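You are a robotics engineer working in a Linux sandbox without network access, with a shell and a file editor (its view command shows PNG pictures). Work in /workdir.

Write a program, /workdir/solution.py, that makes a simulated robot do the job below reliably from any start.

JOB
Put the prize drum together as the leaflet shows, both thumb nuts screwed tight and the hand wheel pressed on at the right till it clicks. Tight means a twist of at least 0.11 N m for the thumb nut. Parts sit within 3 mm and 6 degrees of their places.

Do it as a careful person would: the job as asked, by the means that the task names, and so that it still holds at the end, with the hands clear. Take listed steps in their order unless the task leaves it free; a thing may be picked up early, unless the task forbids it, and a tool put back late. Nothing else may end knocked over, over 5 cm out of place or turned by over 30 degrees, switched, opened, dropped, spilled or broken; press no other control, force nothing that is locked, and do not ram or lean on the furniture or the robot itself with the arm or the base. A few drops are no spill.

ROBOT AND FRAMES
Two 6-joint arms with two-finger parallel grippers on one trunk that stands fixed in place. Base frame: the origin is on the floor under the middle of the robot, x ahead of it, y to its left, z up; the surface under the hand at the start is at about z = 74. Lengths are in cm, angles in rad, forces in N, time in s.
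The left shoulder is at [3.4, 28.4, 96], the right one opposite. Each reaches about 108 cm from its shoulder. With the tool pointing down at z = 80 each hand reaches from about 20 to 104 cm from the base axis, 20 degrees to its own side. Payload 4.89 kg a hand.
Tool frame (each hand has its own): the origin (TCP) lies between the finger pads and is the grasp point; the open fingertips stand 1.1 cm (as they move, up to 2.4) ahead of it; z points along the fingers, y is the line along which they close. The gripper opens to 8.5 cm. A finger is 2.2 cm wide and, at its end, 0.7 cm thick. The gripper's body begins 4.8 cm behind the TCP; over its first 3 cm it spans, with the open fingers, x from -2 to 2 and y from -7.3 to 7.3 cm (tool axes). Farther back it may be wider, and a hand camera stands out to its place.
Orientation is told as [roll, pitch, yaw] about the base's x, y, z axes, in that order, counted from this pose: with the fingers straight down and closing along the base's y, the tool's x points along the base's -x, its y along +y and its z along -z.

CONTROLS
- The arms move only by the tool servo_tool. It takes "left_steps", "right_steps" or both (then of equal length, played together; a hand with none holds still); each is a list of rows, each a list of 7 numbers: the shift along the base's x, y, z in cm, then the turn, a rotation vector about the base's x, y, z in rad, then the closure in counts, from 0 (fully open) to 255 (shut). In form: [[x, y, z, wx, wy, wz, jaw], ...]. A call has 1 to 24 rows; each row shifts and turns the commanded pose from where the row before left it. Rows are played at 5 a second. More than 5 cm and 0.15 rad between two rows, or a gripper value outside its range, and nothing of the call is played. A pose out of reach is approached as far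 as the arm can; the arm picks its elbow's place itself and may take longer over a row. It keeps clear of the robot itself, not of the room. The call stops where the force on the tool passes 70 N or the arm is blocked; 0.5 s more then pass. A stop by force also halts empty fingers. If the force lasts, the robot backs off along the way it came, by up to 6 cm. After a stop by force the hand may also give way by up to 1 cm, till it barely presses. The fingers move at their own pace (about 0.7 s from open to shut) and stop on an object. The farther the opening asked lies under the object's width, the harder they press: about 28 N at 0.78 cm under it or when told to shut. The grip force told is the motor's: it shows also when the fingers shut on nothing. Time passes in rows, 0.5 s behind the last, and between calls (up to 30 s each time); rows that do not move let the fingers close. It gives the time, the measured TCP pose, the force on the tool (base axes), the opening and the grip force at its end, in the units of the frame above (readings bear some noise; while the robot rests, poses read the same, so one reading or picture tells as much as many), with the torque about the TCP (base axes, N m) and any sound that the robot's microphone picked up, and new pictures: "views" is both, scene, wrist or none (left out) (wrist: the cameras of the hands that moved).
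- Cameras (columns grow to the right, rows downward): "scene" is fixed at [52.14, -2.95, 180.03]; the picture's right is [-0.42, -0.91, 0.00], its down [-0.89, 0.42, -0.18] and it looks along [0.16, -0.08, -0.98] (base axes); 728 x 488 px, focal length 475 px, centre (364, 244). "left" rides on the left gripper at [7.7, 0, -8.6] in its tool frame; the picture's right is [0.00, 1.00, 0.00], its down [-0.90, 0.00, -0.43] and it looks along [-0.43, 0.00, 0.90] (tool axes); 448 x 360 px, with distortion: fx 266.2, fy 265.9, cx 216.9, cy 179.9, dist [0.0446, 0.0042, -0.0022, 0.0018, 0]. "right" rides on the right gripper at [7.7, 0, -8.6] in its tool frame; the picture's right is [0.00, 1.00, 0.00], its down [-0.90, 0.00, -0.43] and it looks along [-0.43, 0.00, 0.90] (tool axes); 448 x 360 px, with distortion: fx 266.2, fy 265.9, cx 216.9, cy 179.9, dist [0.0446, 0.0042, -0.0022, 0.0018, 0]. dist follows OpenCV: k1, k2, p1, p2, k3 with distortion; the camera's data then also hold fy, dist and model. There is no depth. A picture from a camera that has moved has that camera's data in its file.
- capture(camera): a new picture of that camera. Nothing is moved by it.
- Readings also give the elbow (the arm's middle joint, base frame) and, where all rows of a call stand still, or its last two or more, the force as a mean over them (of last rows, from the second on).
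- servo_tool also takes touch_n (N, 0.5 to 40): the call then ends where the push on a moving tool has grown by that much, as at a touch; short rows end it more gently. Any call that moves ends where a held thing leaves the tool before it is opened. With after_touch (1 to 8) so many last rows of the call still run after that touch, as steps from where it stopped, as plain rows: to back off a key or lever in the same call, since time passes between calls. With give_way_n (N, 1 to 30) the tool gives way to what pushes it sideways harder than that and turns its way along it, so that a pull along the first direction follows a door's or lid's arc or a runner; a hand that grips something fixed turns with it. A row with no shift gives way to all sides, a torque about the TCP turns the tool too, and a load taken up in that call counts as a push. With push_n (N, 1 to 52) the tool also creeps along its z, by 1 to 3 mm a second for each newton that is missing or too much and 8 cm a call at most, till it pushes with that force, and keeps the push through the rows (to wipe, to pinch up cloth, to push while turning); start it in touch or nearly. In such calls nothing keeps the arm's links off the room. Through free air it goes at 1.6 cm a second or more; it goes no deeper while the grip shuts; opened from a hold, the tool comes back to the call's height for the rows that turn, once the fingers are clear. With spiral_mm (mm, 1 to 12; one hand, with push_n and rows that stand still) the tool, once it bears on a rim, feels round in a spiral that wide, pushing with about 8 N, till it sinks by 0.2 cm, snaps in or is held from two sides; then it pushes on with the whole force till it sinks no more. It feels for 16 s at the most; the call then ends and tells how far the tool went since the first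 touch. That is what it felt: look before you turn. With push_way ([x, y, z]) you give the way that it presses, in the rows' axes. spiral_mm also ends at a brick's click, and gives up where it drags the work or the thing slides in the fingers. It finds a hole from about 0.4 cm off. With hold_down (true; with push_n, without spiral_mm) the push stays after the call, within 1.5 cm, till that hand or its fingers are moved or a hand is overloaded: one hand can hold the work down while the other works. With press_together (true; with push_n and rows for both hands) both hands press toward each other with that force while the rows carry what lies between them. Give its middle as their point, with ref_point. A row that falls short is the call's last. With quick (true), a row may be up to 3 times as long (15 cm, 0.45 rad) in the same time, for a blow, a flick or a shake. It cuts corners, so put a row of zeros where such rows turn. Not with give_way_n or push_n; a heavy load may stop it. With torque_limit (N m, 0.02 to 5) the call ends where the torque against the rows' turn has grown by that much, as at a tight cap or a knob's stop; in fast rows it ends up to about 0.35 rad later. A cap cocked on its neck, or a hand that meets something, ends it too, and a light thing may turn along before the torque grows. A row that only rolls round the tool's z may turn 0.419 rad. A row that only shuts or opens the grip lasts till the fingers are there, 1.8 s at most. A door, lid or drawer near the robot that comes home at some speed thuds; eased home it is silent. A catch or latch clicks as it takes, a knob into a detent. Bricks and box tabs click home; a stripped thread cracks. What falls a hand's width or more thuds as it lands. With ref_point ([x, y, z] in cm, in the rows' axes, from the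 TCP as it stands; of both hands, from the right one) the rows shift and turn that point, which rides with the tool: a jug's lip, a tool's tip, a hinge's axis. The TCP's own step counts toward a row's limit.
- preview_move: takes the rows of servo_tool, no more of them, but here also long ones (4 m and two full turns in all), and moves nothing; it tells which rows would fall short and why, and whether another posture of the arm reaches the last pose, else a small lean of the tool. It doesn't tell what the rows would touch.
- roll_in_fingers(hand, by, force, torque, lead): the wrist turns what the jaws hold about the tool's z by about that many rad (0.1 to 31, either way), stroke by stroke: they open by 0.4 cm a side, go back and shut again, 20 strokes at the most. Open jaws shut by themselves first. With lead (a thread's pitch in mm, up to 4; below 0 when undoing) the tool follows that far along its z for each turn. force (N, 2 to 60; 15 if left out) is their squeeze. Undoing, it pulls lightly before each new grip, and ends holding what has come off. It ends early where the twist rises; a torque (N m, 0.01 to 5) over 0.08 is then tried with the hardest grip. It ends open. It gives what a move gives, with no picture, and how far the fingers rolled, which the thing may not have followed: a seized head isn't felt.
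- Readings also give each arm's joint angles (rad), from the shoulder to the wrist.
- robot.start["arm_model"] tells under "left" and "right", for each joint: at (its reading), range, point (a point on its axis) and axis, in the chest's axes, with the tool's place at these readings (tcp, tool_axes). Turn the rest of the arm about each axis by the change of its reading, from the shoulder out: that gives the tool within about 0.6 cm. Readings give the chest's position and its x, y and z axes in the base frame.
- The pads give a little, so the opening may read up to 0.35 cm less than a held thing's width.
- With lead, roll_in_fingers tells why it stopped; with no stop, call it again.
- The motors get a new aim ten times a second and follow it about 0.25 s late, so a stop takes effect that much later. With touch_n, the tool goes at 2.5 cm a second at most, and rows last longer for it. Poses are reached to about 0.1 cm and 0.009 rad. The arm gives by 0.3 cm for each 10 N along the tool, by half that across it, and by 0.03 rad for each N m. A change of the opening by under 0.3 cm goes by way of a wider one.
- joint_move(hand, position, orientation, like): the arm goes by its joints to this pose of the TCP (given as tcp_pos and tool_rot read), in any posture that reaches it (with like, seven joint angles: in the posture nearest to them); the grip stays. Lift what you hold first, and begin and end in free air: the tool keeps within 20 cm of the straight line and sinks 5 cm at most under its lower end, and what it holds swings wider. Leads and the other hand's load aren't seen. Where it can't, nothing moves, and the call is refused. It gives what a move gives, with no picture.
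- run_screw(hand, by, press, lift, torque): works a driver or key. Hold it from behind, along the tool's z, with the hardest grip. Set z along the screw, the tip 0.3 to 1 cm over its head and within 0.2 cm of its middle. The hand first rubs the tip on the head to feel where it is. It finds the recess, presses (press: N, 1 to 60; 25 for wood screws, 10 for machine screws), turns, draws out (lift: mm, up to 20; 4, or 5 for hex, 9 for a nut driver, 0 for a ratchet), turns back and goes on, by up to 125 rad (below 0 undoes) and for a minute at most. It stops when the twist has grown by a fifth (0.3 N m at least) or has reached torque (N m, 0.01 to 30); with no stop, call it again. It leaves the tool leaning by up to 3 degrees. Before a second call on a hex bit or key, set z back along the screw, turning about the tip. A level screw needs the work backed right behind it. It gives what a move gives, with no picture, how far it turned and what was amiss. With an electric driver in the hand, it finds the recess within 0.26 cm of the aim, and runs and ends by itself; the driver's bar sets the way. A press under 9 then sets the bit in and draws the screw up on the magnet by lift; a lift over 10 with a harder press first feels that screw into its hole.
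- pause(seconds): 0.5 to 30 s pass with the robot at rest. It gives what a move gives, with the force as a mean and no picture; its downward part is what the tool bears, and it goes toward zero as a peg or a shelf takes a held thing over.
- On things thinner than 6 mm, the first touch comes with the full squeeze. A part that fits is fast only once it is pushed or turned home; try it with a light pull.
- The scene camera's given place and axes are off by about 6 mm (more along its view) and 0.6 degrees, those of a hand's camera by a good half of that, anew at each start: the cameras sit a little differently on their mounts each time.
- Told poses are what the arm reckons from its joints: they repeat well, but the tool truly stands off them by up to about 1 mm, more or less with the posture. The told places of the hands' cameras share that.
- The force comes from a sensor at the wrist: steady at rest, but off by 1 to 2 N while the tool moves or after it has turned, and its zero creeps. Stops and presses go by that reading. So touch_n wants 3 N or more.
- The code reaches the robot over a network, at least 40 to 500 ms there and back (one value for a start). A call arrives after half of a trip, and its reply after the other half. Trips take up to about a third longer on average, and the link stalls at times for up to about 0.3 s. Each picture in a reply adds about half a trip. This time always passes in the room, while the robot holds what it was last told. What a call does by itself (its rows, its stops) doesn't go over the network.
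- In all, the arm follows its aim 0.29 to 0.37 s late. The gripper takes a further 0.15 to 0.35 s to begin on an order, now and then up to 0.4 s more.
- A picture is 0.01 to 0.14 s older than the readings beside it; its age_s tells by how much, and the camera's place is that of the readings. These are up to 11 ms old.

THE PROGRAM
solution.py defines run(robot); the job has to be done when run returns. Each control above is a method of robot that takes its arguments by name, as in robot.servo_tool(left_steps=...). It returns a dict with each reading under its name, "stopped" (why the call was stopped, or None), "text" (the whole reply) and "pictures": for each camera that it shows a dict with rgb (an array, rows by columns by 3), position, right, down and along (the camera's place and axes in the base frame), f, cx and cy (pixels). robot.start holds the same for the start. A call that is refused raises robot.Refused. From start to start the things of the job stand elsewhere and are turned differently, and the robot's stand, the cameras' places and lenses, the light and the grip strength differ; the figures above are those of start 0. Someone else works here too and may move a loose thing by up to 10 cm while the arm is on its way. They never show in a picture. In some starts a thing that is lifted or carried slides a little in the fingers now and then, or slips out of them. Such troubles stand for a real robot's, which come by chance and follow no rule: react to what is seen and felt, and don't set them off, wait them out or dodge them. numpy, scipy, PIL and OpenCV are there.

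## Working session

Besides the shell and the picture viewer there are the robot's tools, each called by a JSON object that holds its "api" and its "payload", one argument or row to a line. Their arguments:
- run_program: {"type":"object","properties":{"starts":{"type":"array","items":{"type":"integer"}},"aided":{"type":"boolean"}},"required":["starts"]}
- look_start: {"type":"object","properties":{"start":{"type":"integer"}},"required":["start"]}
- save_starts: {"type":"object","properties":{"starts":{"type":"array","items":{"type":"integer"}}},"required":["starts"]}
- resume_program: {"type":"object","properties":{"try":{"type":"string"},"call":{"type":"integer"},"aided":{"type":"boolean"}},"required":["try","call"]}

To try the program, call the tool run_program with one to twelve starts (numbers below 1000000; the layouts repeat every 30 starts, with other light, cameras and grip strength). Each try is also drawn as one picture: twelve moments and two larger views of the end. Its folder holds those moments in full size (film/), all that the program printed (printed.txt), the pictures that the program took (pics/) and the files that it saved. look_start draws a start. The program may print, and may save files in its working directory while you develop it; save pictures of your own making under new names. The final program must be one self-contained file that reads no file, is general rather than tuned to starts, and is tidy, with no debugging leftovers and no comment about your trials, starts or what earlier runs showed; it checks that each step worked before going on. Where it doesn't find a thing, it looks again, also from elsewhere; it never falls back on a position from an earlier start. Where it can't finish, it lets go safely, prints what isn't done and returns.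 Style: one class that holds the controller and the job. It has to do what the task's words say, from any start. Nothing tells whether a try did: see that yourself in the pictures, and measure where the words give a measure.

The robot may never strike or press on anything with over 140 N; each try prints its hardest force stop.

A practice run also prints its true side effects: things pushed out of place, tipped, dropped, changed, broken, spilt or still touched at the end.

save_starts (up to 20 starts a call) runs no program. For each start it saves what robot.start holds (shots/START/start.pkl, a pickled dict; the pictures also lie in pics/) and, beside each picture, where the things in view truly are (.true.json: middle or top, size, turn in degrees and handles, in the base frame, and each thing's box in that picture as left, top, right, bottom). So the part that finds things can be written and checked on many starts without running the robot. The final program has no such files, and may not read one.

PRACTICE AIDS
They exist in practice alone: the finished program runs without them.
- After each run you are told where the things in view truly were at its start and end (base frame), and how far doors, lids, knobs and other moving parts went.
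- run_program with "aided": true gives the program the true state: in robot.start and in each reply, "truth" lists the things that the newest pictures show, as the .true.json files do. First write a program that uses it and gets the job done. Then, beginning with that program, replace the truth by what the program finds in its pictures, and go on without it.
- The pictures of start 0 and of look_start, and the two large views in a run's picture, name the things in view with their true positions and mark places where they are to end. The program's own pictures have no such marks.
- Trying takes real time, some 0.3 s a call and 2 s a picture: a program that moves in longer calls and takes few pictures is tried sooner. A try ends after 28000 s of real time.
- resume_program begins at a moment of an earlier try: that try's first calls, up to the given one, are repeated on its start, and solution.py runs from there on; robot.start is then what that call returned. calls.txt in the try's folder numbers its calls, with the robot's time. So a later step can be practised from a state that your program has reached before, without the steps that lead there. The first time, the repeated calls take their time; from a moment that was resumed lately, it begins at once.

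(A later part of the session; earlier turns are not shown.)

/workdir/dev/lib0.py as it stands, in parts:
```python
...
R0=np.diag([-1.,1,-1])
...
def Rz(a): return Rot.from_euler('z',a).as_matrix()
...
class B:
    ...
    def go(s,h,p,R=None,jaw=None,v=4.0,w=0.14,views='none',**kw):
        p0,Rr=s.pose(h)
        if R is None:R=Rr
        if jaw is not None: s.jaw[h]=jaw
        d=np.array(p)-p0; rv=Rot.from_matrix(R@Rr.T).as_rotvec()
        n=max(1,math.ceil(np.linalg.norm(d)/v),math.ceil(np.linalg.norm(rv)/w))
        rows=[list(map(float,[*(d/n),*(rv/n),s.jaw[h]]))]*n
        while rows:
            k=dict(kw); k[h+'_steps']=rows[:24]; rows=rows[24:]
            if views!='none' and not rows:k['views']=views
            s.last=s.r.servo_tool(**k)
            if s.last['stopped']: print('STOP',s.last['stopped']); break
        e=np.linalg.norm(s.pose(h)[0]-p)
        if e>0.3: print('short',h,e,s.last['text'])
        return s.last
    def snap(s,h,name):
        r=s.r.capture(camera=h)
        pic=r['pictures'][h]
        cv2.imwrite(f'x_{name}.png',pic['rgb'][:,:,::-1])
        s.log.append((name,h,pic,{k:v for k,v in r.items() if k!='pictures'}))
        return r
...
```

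View /workdir/v/a.png

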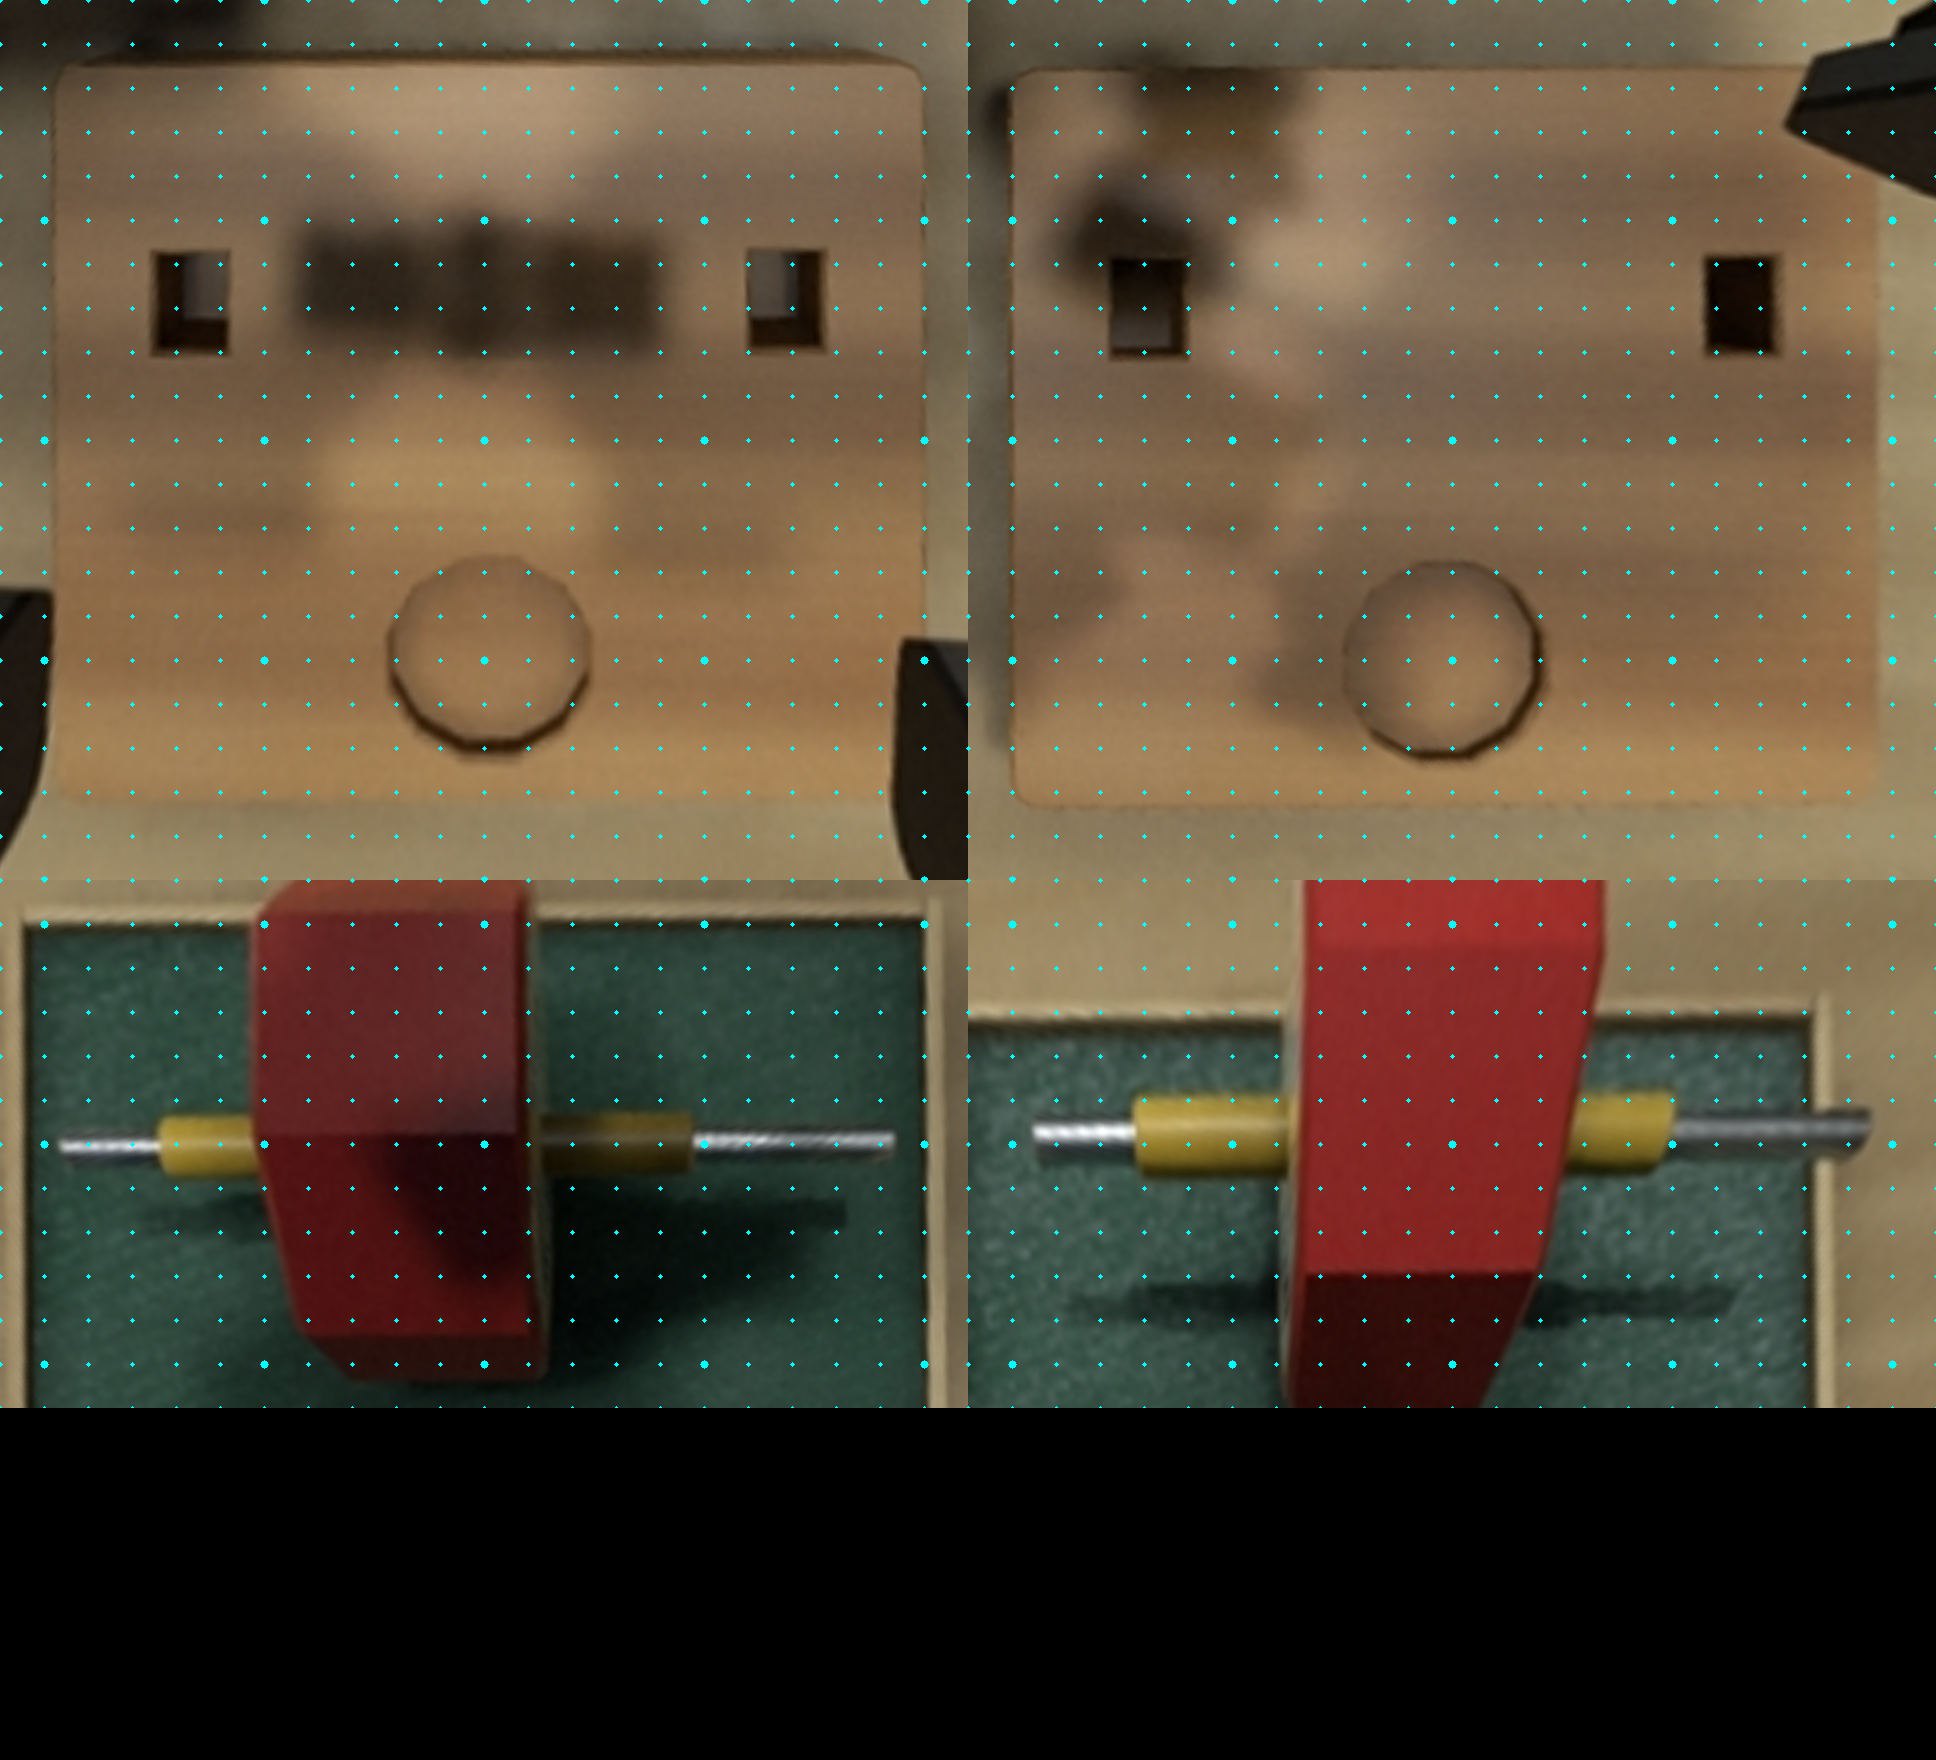

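View /workdir/v/b.png

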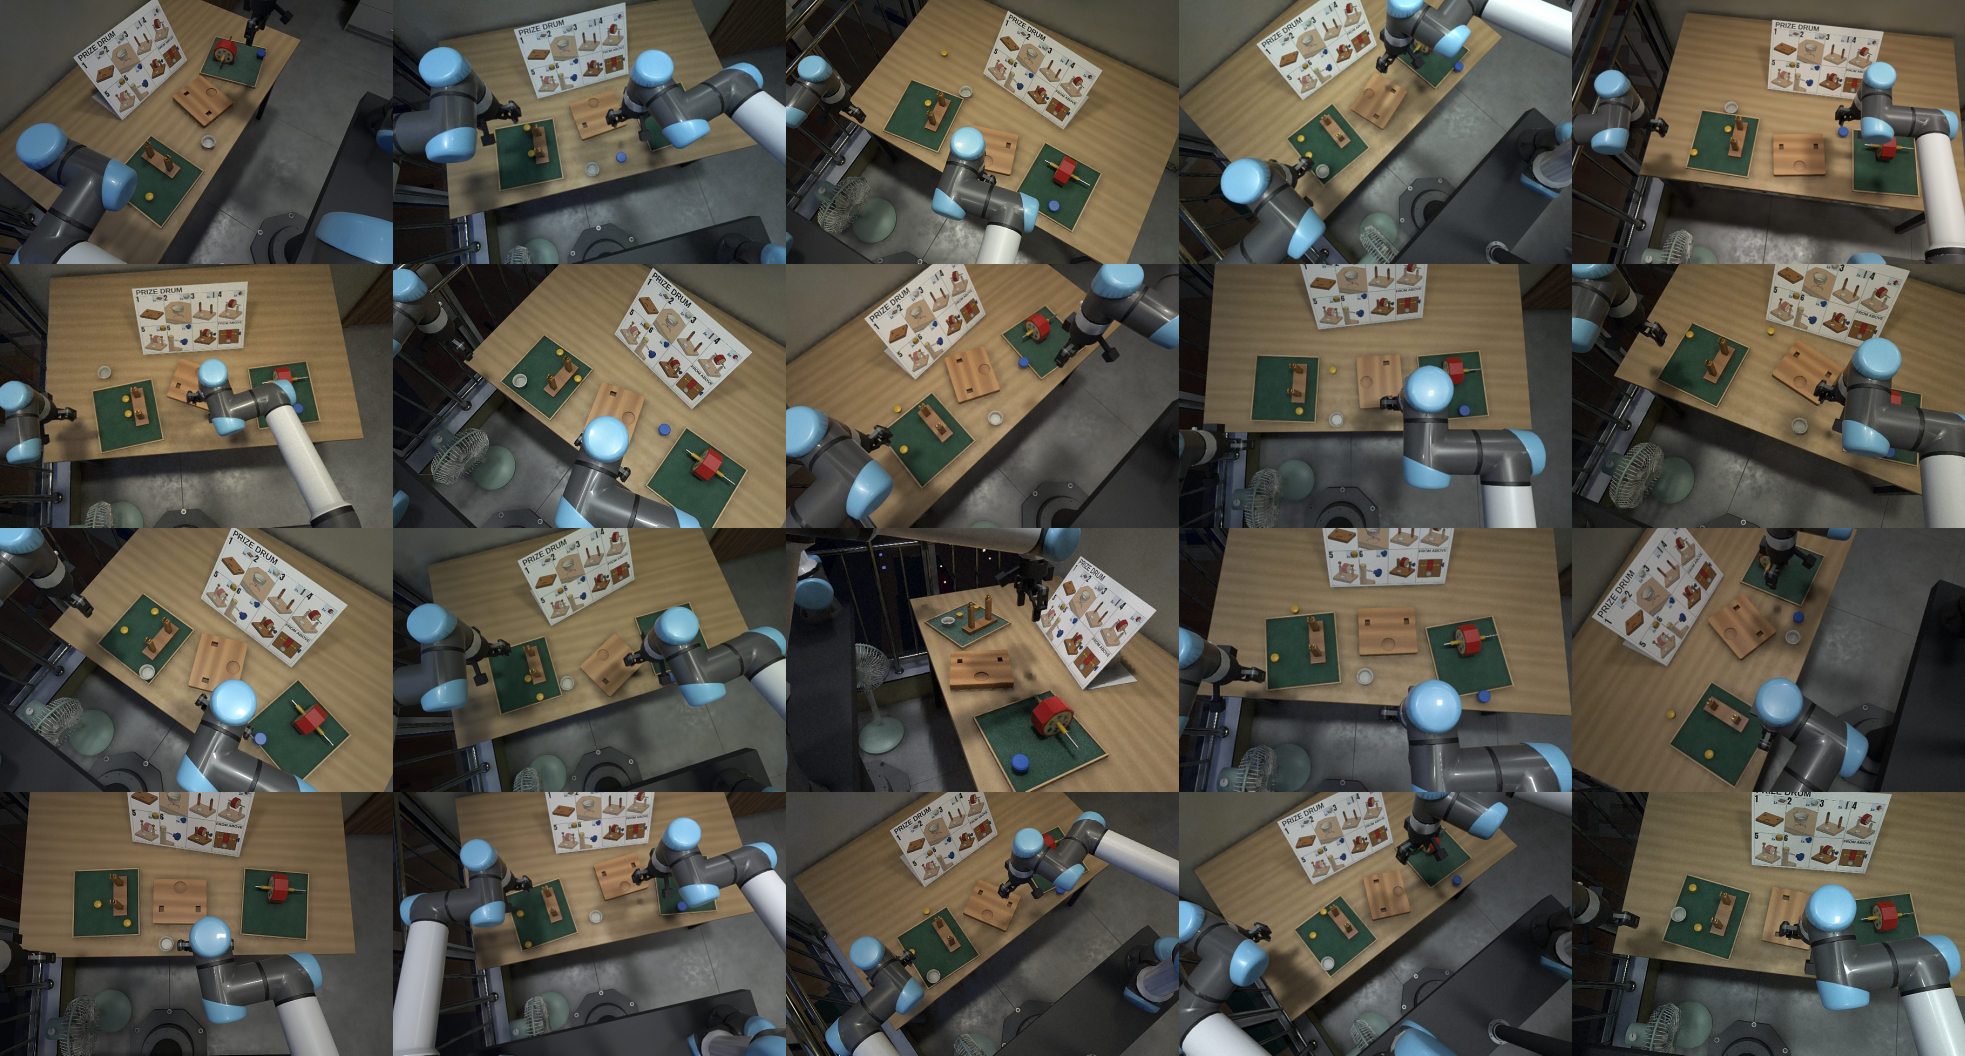

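```bash
cd /workdir; cat >> dev/lib0.py <<'E'
    def say(s,h,tag=''):
        r=s.last
        extra=[l for l in r['text'].split('\n') if not l.startswith(('t:','left_','right_','chest','left joints','right joints'))]
        print(tag,h[0],'t',r['t'],r[h+'_tcp_pos'],r[h+'_tool_rot'],'F',r[h+'_contact_force'],'M',r[h+'_ft_torque'],'w',r[h+'_gripper_width'],r[h+'_grasp_force'],r['stopped'],extra)
    def rows(s,h,rows,tag='',**kw):
        kw[h+'_steps']=[list(map(float,list(r)+[0]*(6-len(r))))+[s.jaw[h]] for r in rows]
        s.last=s.r.servo_tool(**kw); s.say(h,tag); return s.last
    def grip(s,h,j,tag='grip'):
        s.jaw[h]=j; return s.rows(h,[[0,0,0]],tag)
    def truth(s,n=None,show=True):
        T=s.r.capture(camera='scene')['truth']
        if show: print('  TRUTH',[(t['name'],t['centre'],t['yaw'],t['tilt']) for t in T if 'tray' not in t['name'] and 'leaf' not in t['name'] and (n is None or n in t['name'])])
        return [t for t in T if n is None or t['name']==n]
def D(deg): return Rz(np.radians(deg))@R0
E
cat > dev/e2.py <<'E'
def run(robot):
    b=B(robot)
    T=robot.start['truth']
    def f(n): return [t for t in T if t['name']==n]
    base=f('drum base')[0]; by=base['yaw']; Rb=Rz(np.radians(by))
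    def L(x,y,z): return np.array(base['centre'][:2]+[74.])+Rb@[x,y,z]
    b.go('right',[50,-45,105],R0)
    h='left'
    c=np.array(f('catch dish')[0]['centre'])
    b.go(h,[c[0],c[1],95],D(0)); b.go(h,c+[0,0,6],D(0)); b.say(h)
    b.go(h,c+[0,0,0.7],v=2); b.say(h)
    b.grip(h,120); b.snap(h,'dishgrip')
    b.go(h,c+[0,0,8]); b.last=robot.pause(seconds=1); b.say(h,'lifted'); b.truth('dish')
    b.go(h,L(0,-5,8)); b.go(h,L(0,-5,5.4)); b.snap(h,'dishabove')
    b.rows(h,[[0,0,-0.2]]*10,'down',touch_n=4); b.truth('dish')
    b.rows(h,[[0,0,0]]*5,'push',push_n=15); b.truth('dish')
    b.grip(h,60); b.rows(h,[[0,0,4]]*5); b.truth()
    for k,sx in enumerate((1,-1)):
        t=f('drum post')[k]; p=np.array(t['centre']); p[2]=74.8+9.5
        b.go(h,p+[0,0,12],D(t['yaw']),jaw=100); b.go(h,p,v=2); b.say(h)
        b.grip(h,255); 
        b.rows(h,[[0,0,0.3]]*3,'lift'); b.rows(h,[[0,0,2]]*3,'lift'); b.last=robot.pause(seconds=1); b.say(h,'lifted');b.snap(h,f'postheld{k}')
        q=L(6.85*sx,3.1,2.8+9.5)
        b.go(h,p+[0,0,15]); b.go(h,q+[0,0,13],D(by)); b.go(h,q+[0,0,0.5]); b.say(h); b.snap(h,f'postabove{k}'); b.truth('post')
        b.rows(h,[[0,0,-0.2]]*20,'down',touch_n=4); b.truth('post')
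        b.rows(h,[[0,0,0]]*5,'push',push_n=20,spiral_mm=4); b.truth('post')
        b.rows(h,[[0,0,0.1]]*8,'pull',touch_n=5); b.truth('post')
        b.rows(h,[[0,0,0]]*8,'push',push_n=35); b.truth('post')
        b.grip(h,100); b.rows(h,[[0,0,4]]*3); b.truth()
    b.go(h,[55,35,105],R0)
    pickle.dump(b.log,open('log.pkl','wb'))
E
cat dev/lib0.py dev/e2.py > solution.py
```

```text
(no output)
```

{"api": "run_program", "payload": {
  "starts": [1],
  "aided": true
}}

```text
start 1: the program ran to its end; ended at 111 s after 66 calls; force stops 0; side effects: none; picture: runs/004_start1/film.png
truly, at the start (base frame, cm): drum base middle [73.4, -10.3, 75.4], turned -87.0 degrees; drum post middle [61.4, 19.6, 80.9], turned 0.0 degrees; drum post middle [70.4, 19.6, 80.9], turned 0.0 degrees; prize drum middle [68.1, -37.2, 79.6], turned 152.0 degrees; catch dish middle [70.2, 7.1, 75.1], turned 17.0 degrees; thumb nut middle [63.3, 31.3, 75.7], turned -136.0 degrees; thumb nut middle [60.5, 25.5, 75.7], turned 119.0 degrees; hand wheel middle [59.7, -30.7, 76.2], turned -141.0 degrees; drum post tray middle [63.9, 25.1, 75.2], turned -90.0 degrees; drum wheel tray middle [63.7, -36.1, 74.7], turned -96.0 degrees
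truly, at the end (base frame, cm): drum base middle [73.4, -10.3, 75.4], turned -87.0 degrees; drum post middle [76.2, -15.5, 83.0], turned -76.0 degrees; drum post middle [76.1, -3.3, 80.9], turned -87.0 degrees; prize drum middle [68.1, -37.2, 79.6], turned 152.0 degrees; catch dish middle [68.3, -10.6, 77.3], turned 17.0 degrees; thumb nut middle [60.5, 25.5, 75.7], turned 119.0 degrees; hand wheel middle [59.7, -30.7, 76.2], turned -141.0 degrees; drum post tray middle [63.9, 25.1, 75.2], turned -90.0 degrees; drum wheel tray middle [63.7, -36.1, 74.7], turned -96.0 degrees
, -0.03] w 2.2 22.3 None []
lifted l t 86.3 [70.38, 19.61, 91.24] [0.0, 0.0, -0.005] F [1.5, -1.4, -1.8] M [0.19, 0.17, -0.03] w 2.2 22.3 None []
 l t 92.8 [76.15, -3.24, 86.78] [0.002, 0.0, -1.517] F [-0.2, 0.4, -0.2] M [-0.06, -0.02, -0.01] w 2.2 22.8 None []
  TRUTH [('drum post', [76.2, -15.5, 83.0], -76.0, 0), ('drum post', [76.1, -3.2, 83.4], -87.0, 0)]
down l t 95.2 [76.13, -3.28, 86.24] [0.0, -0.002, -1.517] F [-0.3, -0.1, 0.3] M [-0.01, 0.06, 0.02] w 2.2 23.1 stopped in row 6 (left hand): the force on the tool changed by as much as was asked; the commanded pose now lies on the row's line, as far along as the tool got ["stopped in row 6 (left hand): the force on the tool changed by as much as was asked; the commanded pose now lies on the row's line, as far along as the tool got"]
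  TRUTH [('drum post', [76.2, -15.5, 83.0], -76.0, 0), ('drum post', [76.1, -3.2, 82.9], -87.0, 0)]
push l t 98.6 [76.14, -3.33, 84.18] [-0.007, -0.007, -1.516] F [-0.5, -0.1, 2.1] M [-0.02, 0.06, 0.0] w 2.2 22.8 stopped in row 5 (left hand): it sank and bears again, or is held from two sides; the commanded pose is now the measured one ['the left tool went since the first touch: [0.03, -0.03, -1.96]', 'stopped in row 5 (left hand): it sank and bears again, or is held from two sides; the commanded pose is now the measured one']
  TRUTH [('drum post', [76.2, -15.5, 83.0], -76.0, 0), ('drum post', [76.1, -3.3, 81.0], -87.0, 0)]
pull l t 101.2 [76.16, -3.34, 84.97] [-0.007, -0.007, -1.516] F [0.2, -0.7, -0.4] M [0.09, 0.03, -0.02] w 2.2 23.0 None []
  TRUTH [('drum post', [76.2, -15.5, 83.0], -76.0, 0), ('drum post', [76.1, -3.3, 81.8], -87.0, 0)]
push l t 103.9 [76.14, -3.45, 82.49] [-0.005, -0.009, -1.517] F [-3.9, 0.3, 19.3] M [0.09, 0.17, 0.01] w 2.2 22.6 None []
  TRUTH [('drum post', [76.2, -15.5, 82.9], -76.0, 0), ('drum post', [76.1, -3.4, 80.9], -87.0, 1)]
grip l t 106.0 [76.13, -3.46, 82.41] [-0.007, -0.007, -1.517] F [-0.1, -0.4, -0.3] M [0.06, -0.01, -0.02] w 5.19 0.1 None []
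 l t 107.4 [76.17, -3.36, 93.34] [-0.005, -0.007, -1.517] F [0.0, -0.3, -0.3] M [0.05, 0.01, -0.02] w 5.19 0.0 None []
  TRUTH [('drum base', [73.4, -10.3, 75.4], -87.0, 0), ('drum post', [76.2, -15.5, 83.0], -76.0, 0), ('drum post', [76.1, -3.3, 80.9], -87.0, 0), ('prize drum', [68.1, -37.2, 79.6], 152.0, 90), ('catch dish', [68.3, -10.6, 77.3], 17.0, 0), ('thumb nut', [63.3, 31.3, 75.7], -136.0, 0), ('thumb nut', [60.5, 25.5, 75.7], 119.0, 0), ('hand wheel', [59.7, -30.7, 76.2], -141.0, 0)]
```

```bash
cd /workdir; cat $(ls -d runs/* | tail -1)/printed.txt | cut -c1-420
```

```text
 l t 6.4 [70.21, 7.13, 81.01] [0.0, 0.0, 0.0] F [0.3, -0.3, 0.4] M [0.05, 0.02, 0.02] w 8.51 0.0 None []
 l t 7.8 [70.21, 7.13, 75.87] [0.0, 0.0, 0.0] F [0.3, -0.1, 0.5] M [0.02, 0.04, 0.01] w 8.51 0.0 None []
grip l t 10.1 [70.21, 7.07, 76.07] [0.0, -0.002, 0.0] F [-1.1, 0.4, 7.1] M [0.05, 0.11, -0.02] w 5.32 22.0 None []
lifted l t 13.4 [70.23, 7.14, 82.85] [0.0, -0.002, 0.0] F [0.2, -0.7, 0.0] M [0.12, 0.01, -0.01] w 5.32 22.1 None []
  TRUTH [('catch dish', [70.1, 7.1, 81.9], 17.0, 0)]
down l t 18.4 [68.42, -10.57, 78.88] [0.0, -0.002, 0.0] F [0.3, 0.1, 1.1] M [0.0, 0.06, 0.0] w 5.32 22.4 stopped in row 5 (left hand): the force on the tool changed by as much as was asked; the commanded pose now lies on the row's line, as far along as the tool got ["stopped in row 5 (left hand): the force on the tool changed by as much as was asked; the commanded pose now lies on the row's line, as far along as the 
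  TRUTH [('catch dish', [68.3, -10.6, 77.9], 17.0, 0)]
push l t 20.5 [68.42, -10.57, 78.87] [0.0, -0.002, 0.0] F [-3.2, 2.5, 13.7] M [0.06, 0.16, 0.0] w 5.32 22.6 None []
  TRUTH [('catch dish', [68.3, -10.6, 77.9], 17.0, 0)]
grip l t 22.6 [68.42, -10.57, 78.87] [0.0, -0.002, 0.0] F [-0.2, -0.2, 0.2] M [0.02, -0.03, 0.0] w 6.51 0.1 None []
 l t 24.4 [68.38, -10.56, 98.13] [0.0, -0.002, 0.0] F [0.5, -0.1, 0.4] M [0.02, 0.07, 0.0] w 6.51 0.0 None []
  TRUTH [('drum base', [73.4, -10.3, 75.4], -87.0, 0), ('drum post', [61.4, 19.6, 80.9], 0.0, 0), ('drum post', [70.4, 19.6, 80.9], 0.0, 0), ('prize drum', [68.1, -37.2, 79.6], 152.0, 90), ('catch dish', [68.3, -10.6, 77.3], 17.0, 0), ('thumb nut', [63.3, 31.3, 75.7], -136.0, 0), ('thumb nut', [60.5, 25.5, 75.7], 119.0, 0), ('hand wheel', [59.7, -30.7, 76.2], -141.0, 0)]
 l t 29.3 [61.41, 19.53, 84.39] [0.0, -0.002, 0.0] F [0.3, -0.2, 0.6] M [0.03, 0.04, 0.01] w 5.19 0.0 None []
grip l t 31.3 [61.41, 19.54, 84.39] [0.0, -0.002, 0.0] F [0.2, 0.3, 0.0] M [-0.01, 0.04, 0.0] w 2.2 23.0 None []
lift l t 32.7 [61.37, 19.54, 85.24] [0.0, -0.002, 0.0] F [0.5, -0.4, -0.1] M [0.06, 0.06, -0.02] w 2.2 22.7 None []
lift l t 34.1 [61.35, 19.54, 91.27] [0.0, -0.002, 0.0] F [0.4, 0.2, 0.0] M [-0.04, 0.06, -0.01] w 2.2 23.2 None []
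lifted l t 35.9 [61.36, 19.54, 91.26] [0.0, -0.002, 0.0] F [0.6, 0.2, -0.1] M [-0.03, 0.09, -0.01] w 2.2 22.7 None []
short left 4.660945845560276 t: 40.5
left_tcp_pos: [74.96, -12.72, 99.25]
left_tool_rot: [0.003, -0.004, -1.339]
left_contact_force: [-1.4, 1.6, 0.9]
left_ft_torque: [-0.22, -0.11, 0.02]
left_gripper_width: 2.2
left_grasp_force: 23.0
left_joint angles: [0.518, 1.18, 0.0, 0.101, 1.286, 1.571, -0.822]
left_elbow: [39.81, 21.88, 112.21]
left hand out of reach, approached as far as the arm can: row 10 (row 10: joint 3 at its end (1 is at the shoulder); short by 1.2 cm and 0.035 rad)
right_tcp_pos: [49.97, -45.01, 104.99]
right_tool_rot: [0.0, 0.0, -0.002]
right_contact_force: [0.1, 0.2, -0.4]
right_ft_torque: [-0.03, 0.01, -0.01]
right_gripper_width: 8.51
right_grasp_force: 0.0
right_joint angles: [-0.377, -0.147, 0.0, 1.944, 1.798, 1.571, -0.377]
right_elbow: [0.5, -39.1, 138.0]
left joints allow a turn about the tool's z of: [2.094, -3.84]
chest position: [0.02, -0.02, 96.0]
chest axes: [[1.0, -0.0001, -0.0001], [0.0001, 1.0, 0.0], [0.0001, 0.0, 1.0]]
short left 3.365649769624157 t: 42.1
left_tcp_pos: [76.28, -15.7, 89.86]
left_tool_rot: [0.005, -0.007, -1.337]
left_contact_force: [-1.0, 1.2, 1.2]
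left_ft_torque: [-0.17, -0.06, 0.03]
left_gripper_width: 2.2
left_grasp_force: 23.2
left_joint angles: [0.539, 1.34, 0.0, 0.019, 1.368, 1.571, -0.799]
left_elbow: [41.11, 20.23, 105.71]
left hand out of reach, approached as far as the arm can: row 4 (row 4: joint 3 at its end (1 is at the shoulder); short by 3.4 cm and 0.0 rad)
right_tcp_pos: [49.96, -44.98, 105.0]
right_tool_rot: [0.0, 0.0, 0.0]
right_contact_force: [0.6, 0.0, -0.3]
right_ft_torque: [-0.01, 0.08, -0.02]
right_gripper_width: 8.51
right_grasp_force: 0.0
right_joint angles: [-0.377, -0.147, 0.0, 1.944, 1.798, 1.571, -0.375]
right_elbow: [0.5, -39.1, 138.0]
left joints allow a turn about the tool's z of: [2.094, -3.84]
chest position: [0.01, -0.01, 96.0]
chest axes: [[1.0, 0.0, 0.0], [0.0, 1.0, 0.0], [0.0, 0.0, 1.0]]
 l t 42.1 [76.28, -15.7, 89.86] [0.005, -0.007, -1.337] F [-1.0, 1.2, 1.2] M [-0.17, -0.06, 0.03] w 2.2 23.2 None ['left hand out of reach, approached as far as the arm can: row 4 (row 4: joint 3 at its end (1 is at the shoulder); short by 3.4 cm and 0.0 rad)']
  TRUTH [('drum post', [76.3, -15.7, 86.4], -77.0, 0), ('drum post', [70.4, 19.6, 80.9], 0.0, 0)]
down l t 47.4 [76.2, -15.68, 86.41] [0.004, -0.005, -1.337] F [-0.5, -0.3, 0.0] M [0.07, -0.07, -0.01] w 2.2 22.9 stopped in row 20 (left hand): the force on the tool changed by as much as was asked; the commanded pose now lies on the row's line, as far along as the tool got ["stopped in row 20 (left hand): the force on the tool changed by as much as was asked; the commanded pose now lies on the row's line, as far al
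  TRUTH [('drum post', [76.2, -15.6, 83.0], -77.0, 0), ('drum post', [70.4, 19.6, 80.9], 0.0, 0)]
push l t 65.1 [76.22, -15.56, 86.36] [0.005, -0.017, -1.354] F [0.3, -1.9, 8.0] M [-0.08, -0.02, 0.0] w 2.2 23.0 None ['the left tool went since the first touch: [0.01, 0.09, -0.06]']
  TRUTH [('drum post', [76.2, -15.6, 82.9], -78.0, 1), ('drum post', [70.4, 19.6, 80.9], 0.0, 0)]
pull l t 67.8 [76.12, -15.57, 86.65] [0.005, -0.005, -1.339] F [-0.1, -0.6, -0.1] M [0.07, 0.0, -0.01] w 2.2 22.5 None []
  TRUTH [('drum post', [76.1, -15.5, 83.2], -77.0, 0), ('drum post', [70.4, 19.6, 80.9], 0.0, 0)]
push l t 70.5 [76.23, -15.6, 84.47] [0.007, -0.012, -1.339] F [-1.4, -0.9, 21.2] M [0.03, 0.18, 0.0] w 2.2 23.0 None []
  TRUTH [('drum post', [76.2, -15.5, 82.9], -77.0, 1), ('drum post', [70.4, 19.6, 80.9], 0.0, 0)]
grip l t 72.6 [76.23, -15.59, 84.44] [0.005, -0.014, -1.339] F [-0.1, -0.1, -0.1] M [0.0, -0.01, 0.0] w 5.19 0.1 None []
 l t 74.0 [76.1, -15.49, 91.35] [0.007, -0.014, -1.339] F [-0.2, 0.0, 0.0] M [0.0, -0.01, 0.01] w 5.19 0.1 None ['left hand out of reach, approached as far as the arm can: row 3 (row 3: joint 3 at its end (1 is at the shoulder); short by 3.9 cm and 0.0 rad)']
  TRUTH [('drum base', [73.4, -10.3, 75.4], -87.0, 0), ('drum post', [76.2, -15.5, 83.0], -76.0, 0), ('drum post', [70.4, 19.6, 80.9], 0.0, 0), ('prize drum', [68.1, -37.2, 79.6], 152.0, 90), ('catch dish', [68.3, -10.6, 77.3], 17.0, 0), ('thumb nut', [63.3, 31.3, 75.7], -136.0, 0), ('thumb nut', [60.5, 25.5, 75.7], 119.0, 0), ('hand wheel', [59.7, -30.7, 76.2], -141.0, 0)]
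 l t 79.6 [70.39, 19.6, 84.31] [0.002, 0.0, -0.005] F [1.5, -1.5, -0.9] M [0.2, 0.17, -0.01] w 5.19 0.0 None []
grip l t 81.8 [70.38, 19.6, 84.34] [0.002, 0.0, -0.005] F [1.4, -1.4, -0.8] M [0.2, 0.11, -0.02] w 2.2 22.4 None []
lift l t 83.2 [70.42, 19.6, 85.21] [0.0, 0.0, -0.005] F [2.0, -1.3, -1.6] M [0.17, 0.23, -0.02] w 2.2 22.6 None []
lift l t 84.7 [70.37, 19.61, 91.27] [0.0, 0.0, -0.005] F [1.8, -1.5, -1.6] M [0.18, 0.2, -0.03] w 2.2 22.3 None []
lifted l t 86.3 [70.38, 19.61, 91.24] [0.0, 0.0, -0.005] F [1.5, -1.4, -1.8] M [0.19, 0.17, -0.03] w 2.2 22.3 None []
 l t 92.8 [76.15, -3.24, 86.78] [0.002, 0.0, -1.517] F [-0.2, 0.4, -0.2] M [-0.06, -0.02, -0.01] w 2.2 22.8 None []
  TRUTH [('drum post', [76.2, -15.5, 83.0], -76.0, 0), ('drum post', [76.1, -3.2, 83.4], -87.0, 0)]
down l t 95.2 [76.13, -3.28, 86.24] [0.0, -0.002, -1.517] F [-0.3, -0.1, 0.3] M [-0.01, 0.06, 0.02] w 2.2 23.1 stopped in row 6 (left hand): the force on the tool changed by as much as was asked; the commanded pose now lies on the row's line, as far along as the tool got ["stopped in row 6 (left hand): the force on the tool changed by as much as was asked; the commanded pose now lies on the row's line, as far along a
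  TRUTH [('drum post', [76.2, -15.5, 83.0], -76.0, 0), ('drum post', [76.1, -3.2, 82.9], -87.0, 0)]
push l t 98.6 [76.14, -3.33, 84.18] [-0.007, -0.007, -1.516] F [-0.5, -0.1, 2.1] M [-0.02, 0.06, 0.0] w 2.2 22.8 stopped in row 5 (left hand): it sank and bears again, or is held from two sides; the commanded pose is now the measured one ['the left tool went since the first touch: [0.03, -0.03, -1.96]', 'stopped in row 5 (left hand): it sank and bears again, or is held from two sides; the commanded pose is now the me
  TRUTH [('drum post', [76.2, -15.5, 83.0], -76.0, 0), ('drum post', [76.1, -3.3, 81.0], -87.0, 0)]
pull l t 101.2 [76.16, -3.34, 84.97] [-0.007, -0.007, -1.516] F [0.2, -0.7, -0.4] M [0.09, 0.03, -0.02] w 2.2 23.0 None []
  TRUTH [('drum post', [76.2, -15.5, 83.0], -76.0, 0), ('drum post', [76.1, -3.3, 81.8], -87.0, 0)]
push l t 103.9 [76.14, -3.45, 82.49] [-0.005, -0.009, -1.517] F [-3.9, 0.3, 19.3] M [0.09, 0.17, 0.01] w 2.2 22.6 None []
  TRUTH [('drum post', [76.2, -15.5, 82.9], -76.0, 0), ('drum post', [76.1, -3.4, 80.9], -87.0, 1)]
grip l t 106.0 [76.13, -3.46, 82.41] [-0.007, -0.007, -1.517] F [-0.1, -0.4, -0.3] M [0.06, -0.01, -0.02] w 5.19 0.1 None []
 l t 107.4 [76.17, -3.36, 93.34] [-0.005, -0.007, -1.517] F [0.0, -0.3, -0.3] M [0.05, 0.01, -0.02] w 5.19 0.0 None []
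  TRUTH [('drum base', [73.4, -10.3, 75.4], -87.0, 0), ('drum post', [76.2, -15.5, 83.0], -76.0, 0), ('drum post', [76.1, -3.3, 80.9], -87.0, 0), ('prize drum', [68.1, -37.2, 79.6], 152.0, 90), ('catch dish', [68.3, -10.6, 77.3], 17.0, 0), ('thumb nut', [63.3, 31.3, 75.7], -136.0, 0), ('thumb nut', [60.5, 25.5, 75.7], 119.0, 0), ('hand wheel', [59.7, -30.7, 76.2], -141.0, 0)]
```

```bash
cd /workdir; python3 - <<'E'
import re
s=open('dev/lib0.py').read()
s=s.replace("print('short',h,e,s.last['text'])","print('short',h,e)")
s=s.replace("r[h+'_grasp_force'],r['stopped'],extra)","r[h+'_grasp_force'],[e[:110] for e in extra])")
open('dev/lib0.py','w').write(s)
E
cat > dev/e3.py <<'E'
def run(robot):
    b=B(robot)
    T=robot.start['truth']
    def f(n): return [t for t in T if t['name']==n]
    base=f('drum base')[0]; by=base['yaw']; Rb=Rz(np.radians(by))
    def L(x,y,z): return np.array(base['centre'][:2]+[74.])+Rb@[x,y,z]
    b.go('right',[50,-45,105],R0)
    h='left'
    c=np.array(f('catch dish')[0]['centre'])
    b.go(h,[c[0],c[1],95],D(0)); b.go(h,c+[0,0,6],D(0))
    b.go(h,c+[0,0,2.0],v=2)
    b.grip(h,120)
    b.go(h,c+[0,0,18]); 
    b.go(h,L(0,-5,20)); b.go(h,L(0,-5,6.4))
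    b.rows(h,[[0,0,-0.2]]*10,'down',touch_n=4); b.truth('catch dish')
    b.grip(h,60); b.rows(h,[[0,0,4]]*5)
    for k,sx in enumerate((1,-1)):
        t=f('drum post')[k]; p=np.array(t['centre']); p[2]=74.8+10.5
        b.go(h,p+[0,0,12],D(t['yaw']),jaw=100); b.go(h,p,v=2)
        b.grip(h,255); b.go(h,p+[0,0,5],v=2)
        q=L(6.85*sx,3.1,2.8+10.5)
        b.go(h,p+[0,0,15]); b.go(h,q+[0,0,13],D(by)); b.go(h,q+[0,0,0.5])
        b.rows(h,[[0,0,-0.2]]*20,'down',touch_n=4)
        b.rows(h,[[0,0,0]]*5,'push',push_n=10,spiral_mm=4); b.truth('drum post')
        b.grip(h,100); b.rows(h,[[0,0,4]]*3)
    b.go(h,[50,35,105],R0)
    h='right'
    t=f('prize drum')[0]; a=t['yaw']-244; ax=Rz(np.radians(a))[:,0]; c=np.array(t['centre'])-1.15*ax
    b.go(h,c+[0,0,15],D(a+90)); b.go(h,c+[0,0,3.4],v=2); b.say(h); b.grip(h,255)
    b.go(h,c+[0,0,20]); b.last=robot.pause(seconds=1); b.say(h,'lifted'); b.snap(h,'drumheld')
    b.go(h,L(0,3.1,24),D(by+90)); b.go(h,L(0,3.1,13.1+0.4+3.4+0.6)); b.snap(h,'drumabove'); b.truth('prize drum')
    b.rows(h,[[0,0,-0.2]]*20,'down',touch_n=4); b.truth('prize drum');b.snap(h,'drumin')
    b.grip(h,40); b.rows(h,[[0,0,4]]*3); b.truth(); b.snap(h,'drumdone')
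    b.go(h,[50,-35,105],R0)
    h='left'
    for k,sx in enumerate((1,-1)):
        t=f('thumb nut')[k]; p=np.array(t['centre']); p[2]=74.8+2.7
        b.go(h,p+[0,0,22],D(0),jaw=100); b.go(h,p+[0,0,4]); b.go(h,p,v=2)
        b.grip(h,255); b.go(h,p+[0,0,20]); b.snap(h,f'nutheld{k}')
        q=L(6.85*sx,3.1,13.1+2.7)
        b.go(h,q+[0,0,8],D(0)); b.go(h,q+[0,0,0.5]); b.snap(h,f'nutabove{k}')
        b.rows(h,[[0,0,-0.2]]*20,'down',touch_n=4); b.truth('thumb nut')
        b.rows(h,[[0,0,0]]*5,'push',push_n=6); b.truth('thumb nut')
        for i in range(3):
            b.last=robot.roll_in_fingers(hand=h,by=12,force=20,torque=0.15,lead=1.5); b.say(h,'roll'); b.truth('thumb nut')
        b.jaw[h]=100; b.rows(h,[[0,0,0]]); b.rows(h,[[0,0,4]]*3)
    b.go(h,[50,35,105],R0); b.truth()
    pickle.dump(b.log,open('log.pkl','wb'))
E
cat dev/lib0.py dev/e3.py > solution.py
```

```text
(no output)
```

{"api": "run_program", "payload": {
  "starts": [7],
  "aided": true
}}

```text
start 7: the program ran to its end; ended at 379 s after 99 calls; force stops 0; side effects: none; picture: runs/005_start7/film.png
truly, at the start (base frame, cm): drum base middle [61.7, -2.6, 75.4], turned -88.0 degrees; drum post middle [49.5, 19.2, 80.9], turned -4.0 degrees; drum post middle [58.5, 18.7, 80.9], turned -4.0 degrees; prize drum middle [60.3, -42.0, 79.6], turned 142.0 degrees; catch dish middle [41.7, 18.4, 75.9], turned -44.0 degrees; thumb nut middle [58.9, 29.3, 75.7], turned 71.0 degrees; thumb nut middle [50.9, 33.0, 75.7], turned 141.0 degrees; hand wheel middle [50.4, -20.4, 75.4], turned -9.0 degrees; prize drum leaflet middle [89.1, -5.3, 87.3], turned -74.0 degrees; drum post tray middle [52.3, 24.6, 75.2], turned -94.0 degrees; drum wheel tray middle [56.0, -40.4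, 74.7], turned -102.0 degrees
truly, at the end (base frame, cm): drum base middle [61.7, -2.6, 75.4], turned -88.0 degrees; drum post middle [64.9, -9.3, 80.9], turned -88.0 degrees; drum post middle [64.5, 4.3, 80.9], turned -88.0 degrees; prize drum middle [64.7, -3.6, 85.3], turned 2.0 degrees; catch dish middle [56.5, -2.8, 77.3], turned -51.0 degrees; thumb nut middle [64.9, -9.3, 87.0], turned 72.0 degrees; thumb nut middle [64.5, 4.2, 87.0], turned 141.0 degrees; hand wheel middle [50.4, -20.4, 75.4], turned -9.0 degrees; drum wheel tray middle [56.0, -40.4, 74.7], turned -102.0 degrees; drum post tray middle [52.3, 24.6, 75.2], turned -94.0 degrees
 0.12] w 4.01 0.0 ['fingers rolled: 0.017', 'strokes: 2', 'stopped: the twist at the wrist rose to the torque asked for']
  TRUTH [('thumb nut', [64.9, -9.3, 87.0], 73.0, 0)]
 l t 248.7 [64.98, -9.3, 88.85] [0.0, -0.016, -2.234] F [-0.7, 2.4, 4.1] M [-0.26, -0.09, 0.12] w 5.21 0.0 []
 l t 250.3 [64.98, -9.28, 100.83] [0.0, -0.016, -2.234] F [0.0, 2.3, 3.4] M [-0.24, 0.02, 0.11] w 5.21 0.0 []
grip l t 260.8 [50.87, 33.02, 77.48] [0.0, -0.003, 0.002] F [0.3, 1.0, 0.3] M [-0.13, 0.03, 0.01] w 2.64 26.4 []
down l t 271.3 [64.55, 4.3, 89.2] [-0.002, 0.002, 0.002] F [-0.5, -0.6, 0.3] M [0.03, -0.08, 0.0] w 2.68 26.8 ['stopped in row 8 (left hand): the force on the tool changed by as much as was asked; the commanded pose now li']
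  TRUTH [('thumb nut', [64.9, -9.3, 87.0], 73.0, 0), ('thumb nut', [64.5, 4.3, 87.4], 141.0, 0)]
push l t 274.1 [64.58, 4.36, 89.17] [-0.005, 0.0, 0.001] F [-0.7, -1.7, 4.3] M [-0.06, -0.04, -0.02] w 2.68 26.5 []
  TRUTH [('thumb nut', [64.9, -9.3, 87.0], 73.0, 0), ('thumb nut', [64.6, 4.3, 87.4], 141.0, 0)]
roll l t 318.1 [64.58, 4.28, 88.97] [-0.012, -0.009, -2.57] F [0.0, 2.0, 3.6] M [-0.21, 0.01, 0.12] w 4.08 0.1 ['fingers rolled: 12.008', 'strokes: 5']
  TRUTH [('thumb nut', [64.9, -9.3, 87.0], 72.0, 0), ('thumb nut', [64.5, 4.2, 87.1], 174.0, 0)]
roll l t 356.0 [64.66, 4.21, 88.87] [-0.009, 0.002, -2.054] F [-0.3, 1.6, 3.3] M [-0.16, -0.02, 0.1] w 4.08 0.1 ['fingers rolled: 5.847', 'strokes: 4', 'stopped: the twist at the wrist rose to the torque asked for']
  TRUTH [('thumb nut', [64.9, -9.3, 87.0], 72.0, 0), ('thumb nut', [64.5, 4.2, 87.0], 141.0, 0)]
roll l t 369.6 [64.62, 4.22, 88.87] [-0.009, 0.0, -2.127] F [-0.1, 1.1, 4.0] M [-0.07, 0.0, 0.1] w 4.01 0.1 ['fingers rolled: 0.017', 'strokes: 2', 'stopped: the twist at the wrist rose to the torque asked for']
  TRUTH [('thumb nut', [64.9, -9.3, 87.0], 72.0, 0), ('thumb nut', [64.5, 4.2, 87.0], 141.0, 0)]
 l t 372.3 [64.62, 4.22, 88.87] [-0.009, 0.0, -2.127] F [0.2, 1.6, 3.8] M [-0.15, 0.04, 0.1] w 5.21 0.2 []
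 l t 374.0 [64.61, 4.22, 100.84] [-0.009, 0.002, -2.127] F [0.4, 1.4, 3.4] M [-0.11, 0.08, 0.11] w 5.21 0.1 []
  TRUTH [('drum base', [61.7, -2.6, 75.4], -88.0, 0), ('drum post', [64.9, -9.3, 80.9], -88.0, 0), ('drum post', [64.5, 4.3, 80.9], -88.0, 0), ('prize drum', [64.7, -3.6, 85.3], 2.0, 90), ('catch dish', [56.5, -2.8, 77.3], -51.0, 0), ('thumb nut', [64.9, -9.3, 87.0], 72.0, 0), ('thumb nut', [64.5, 4.2, 87.0], 141.0, 0), ('hand wheel', [50.4, -20.4, 75.4], -9.0, 0)]
```

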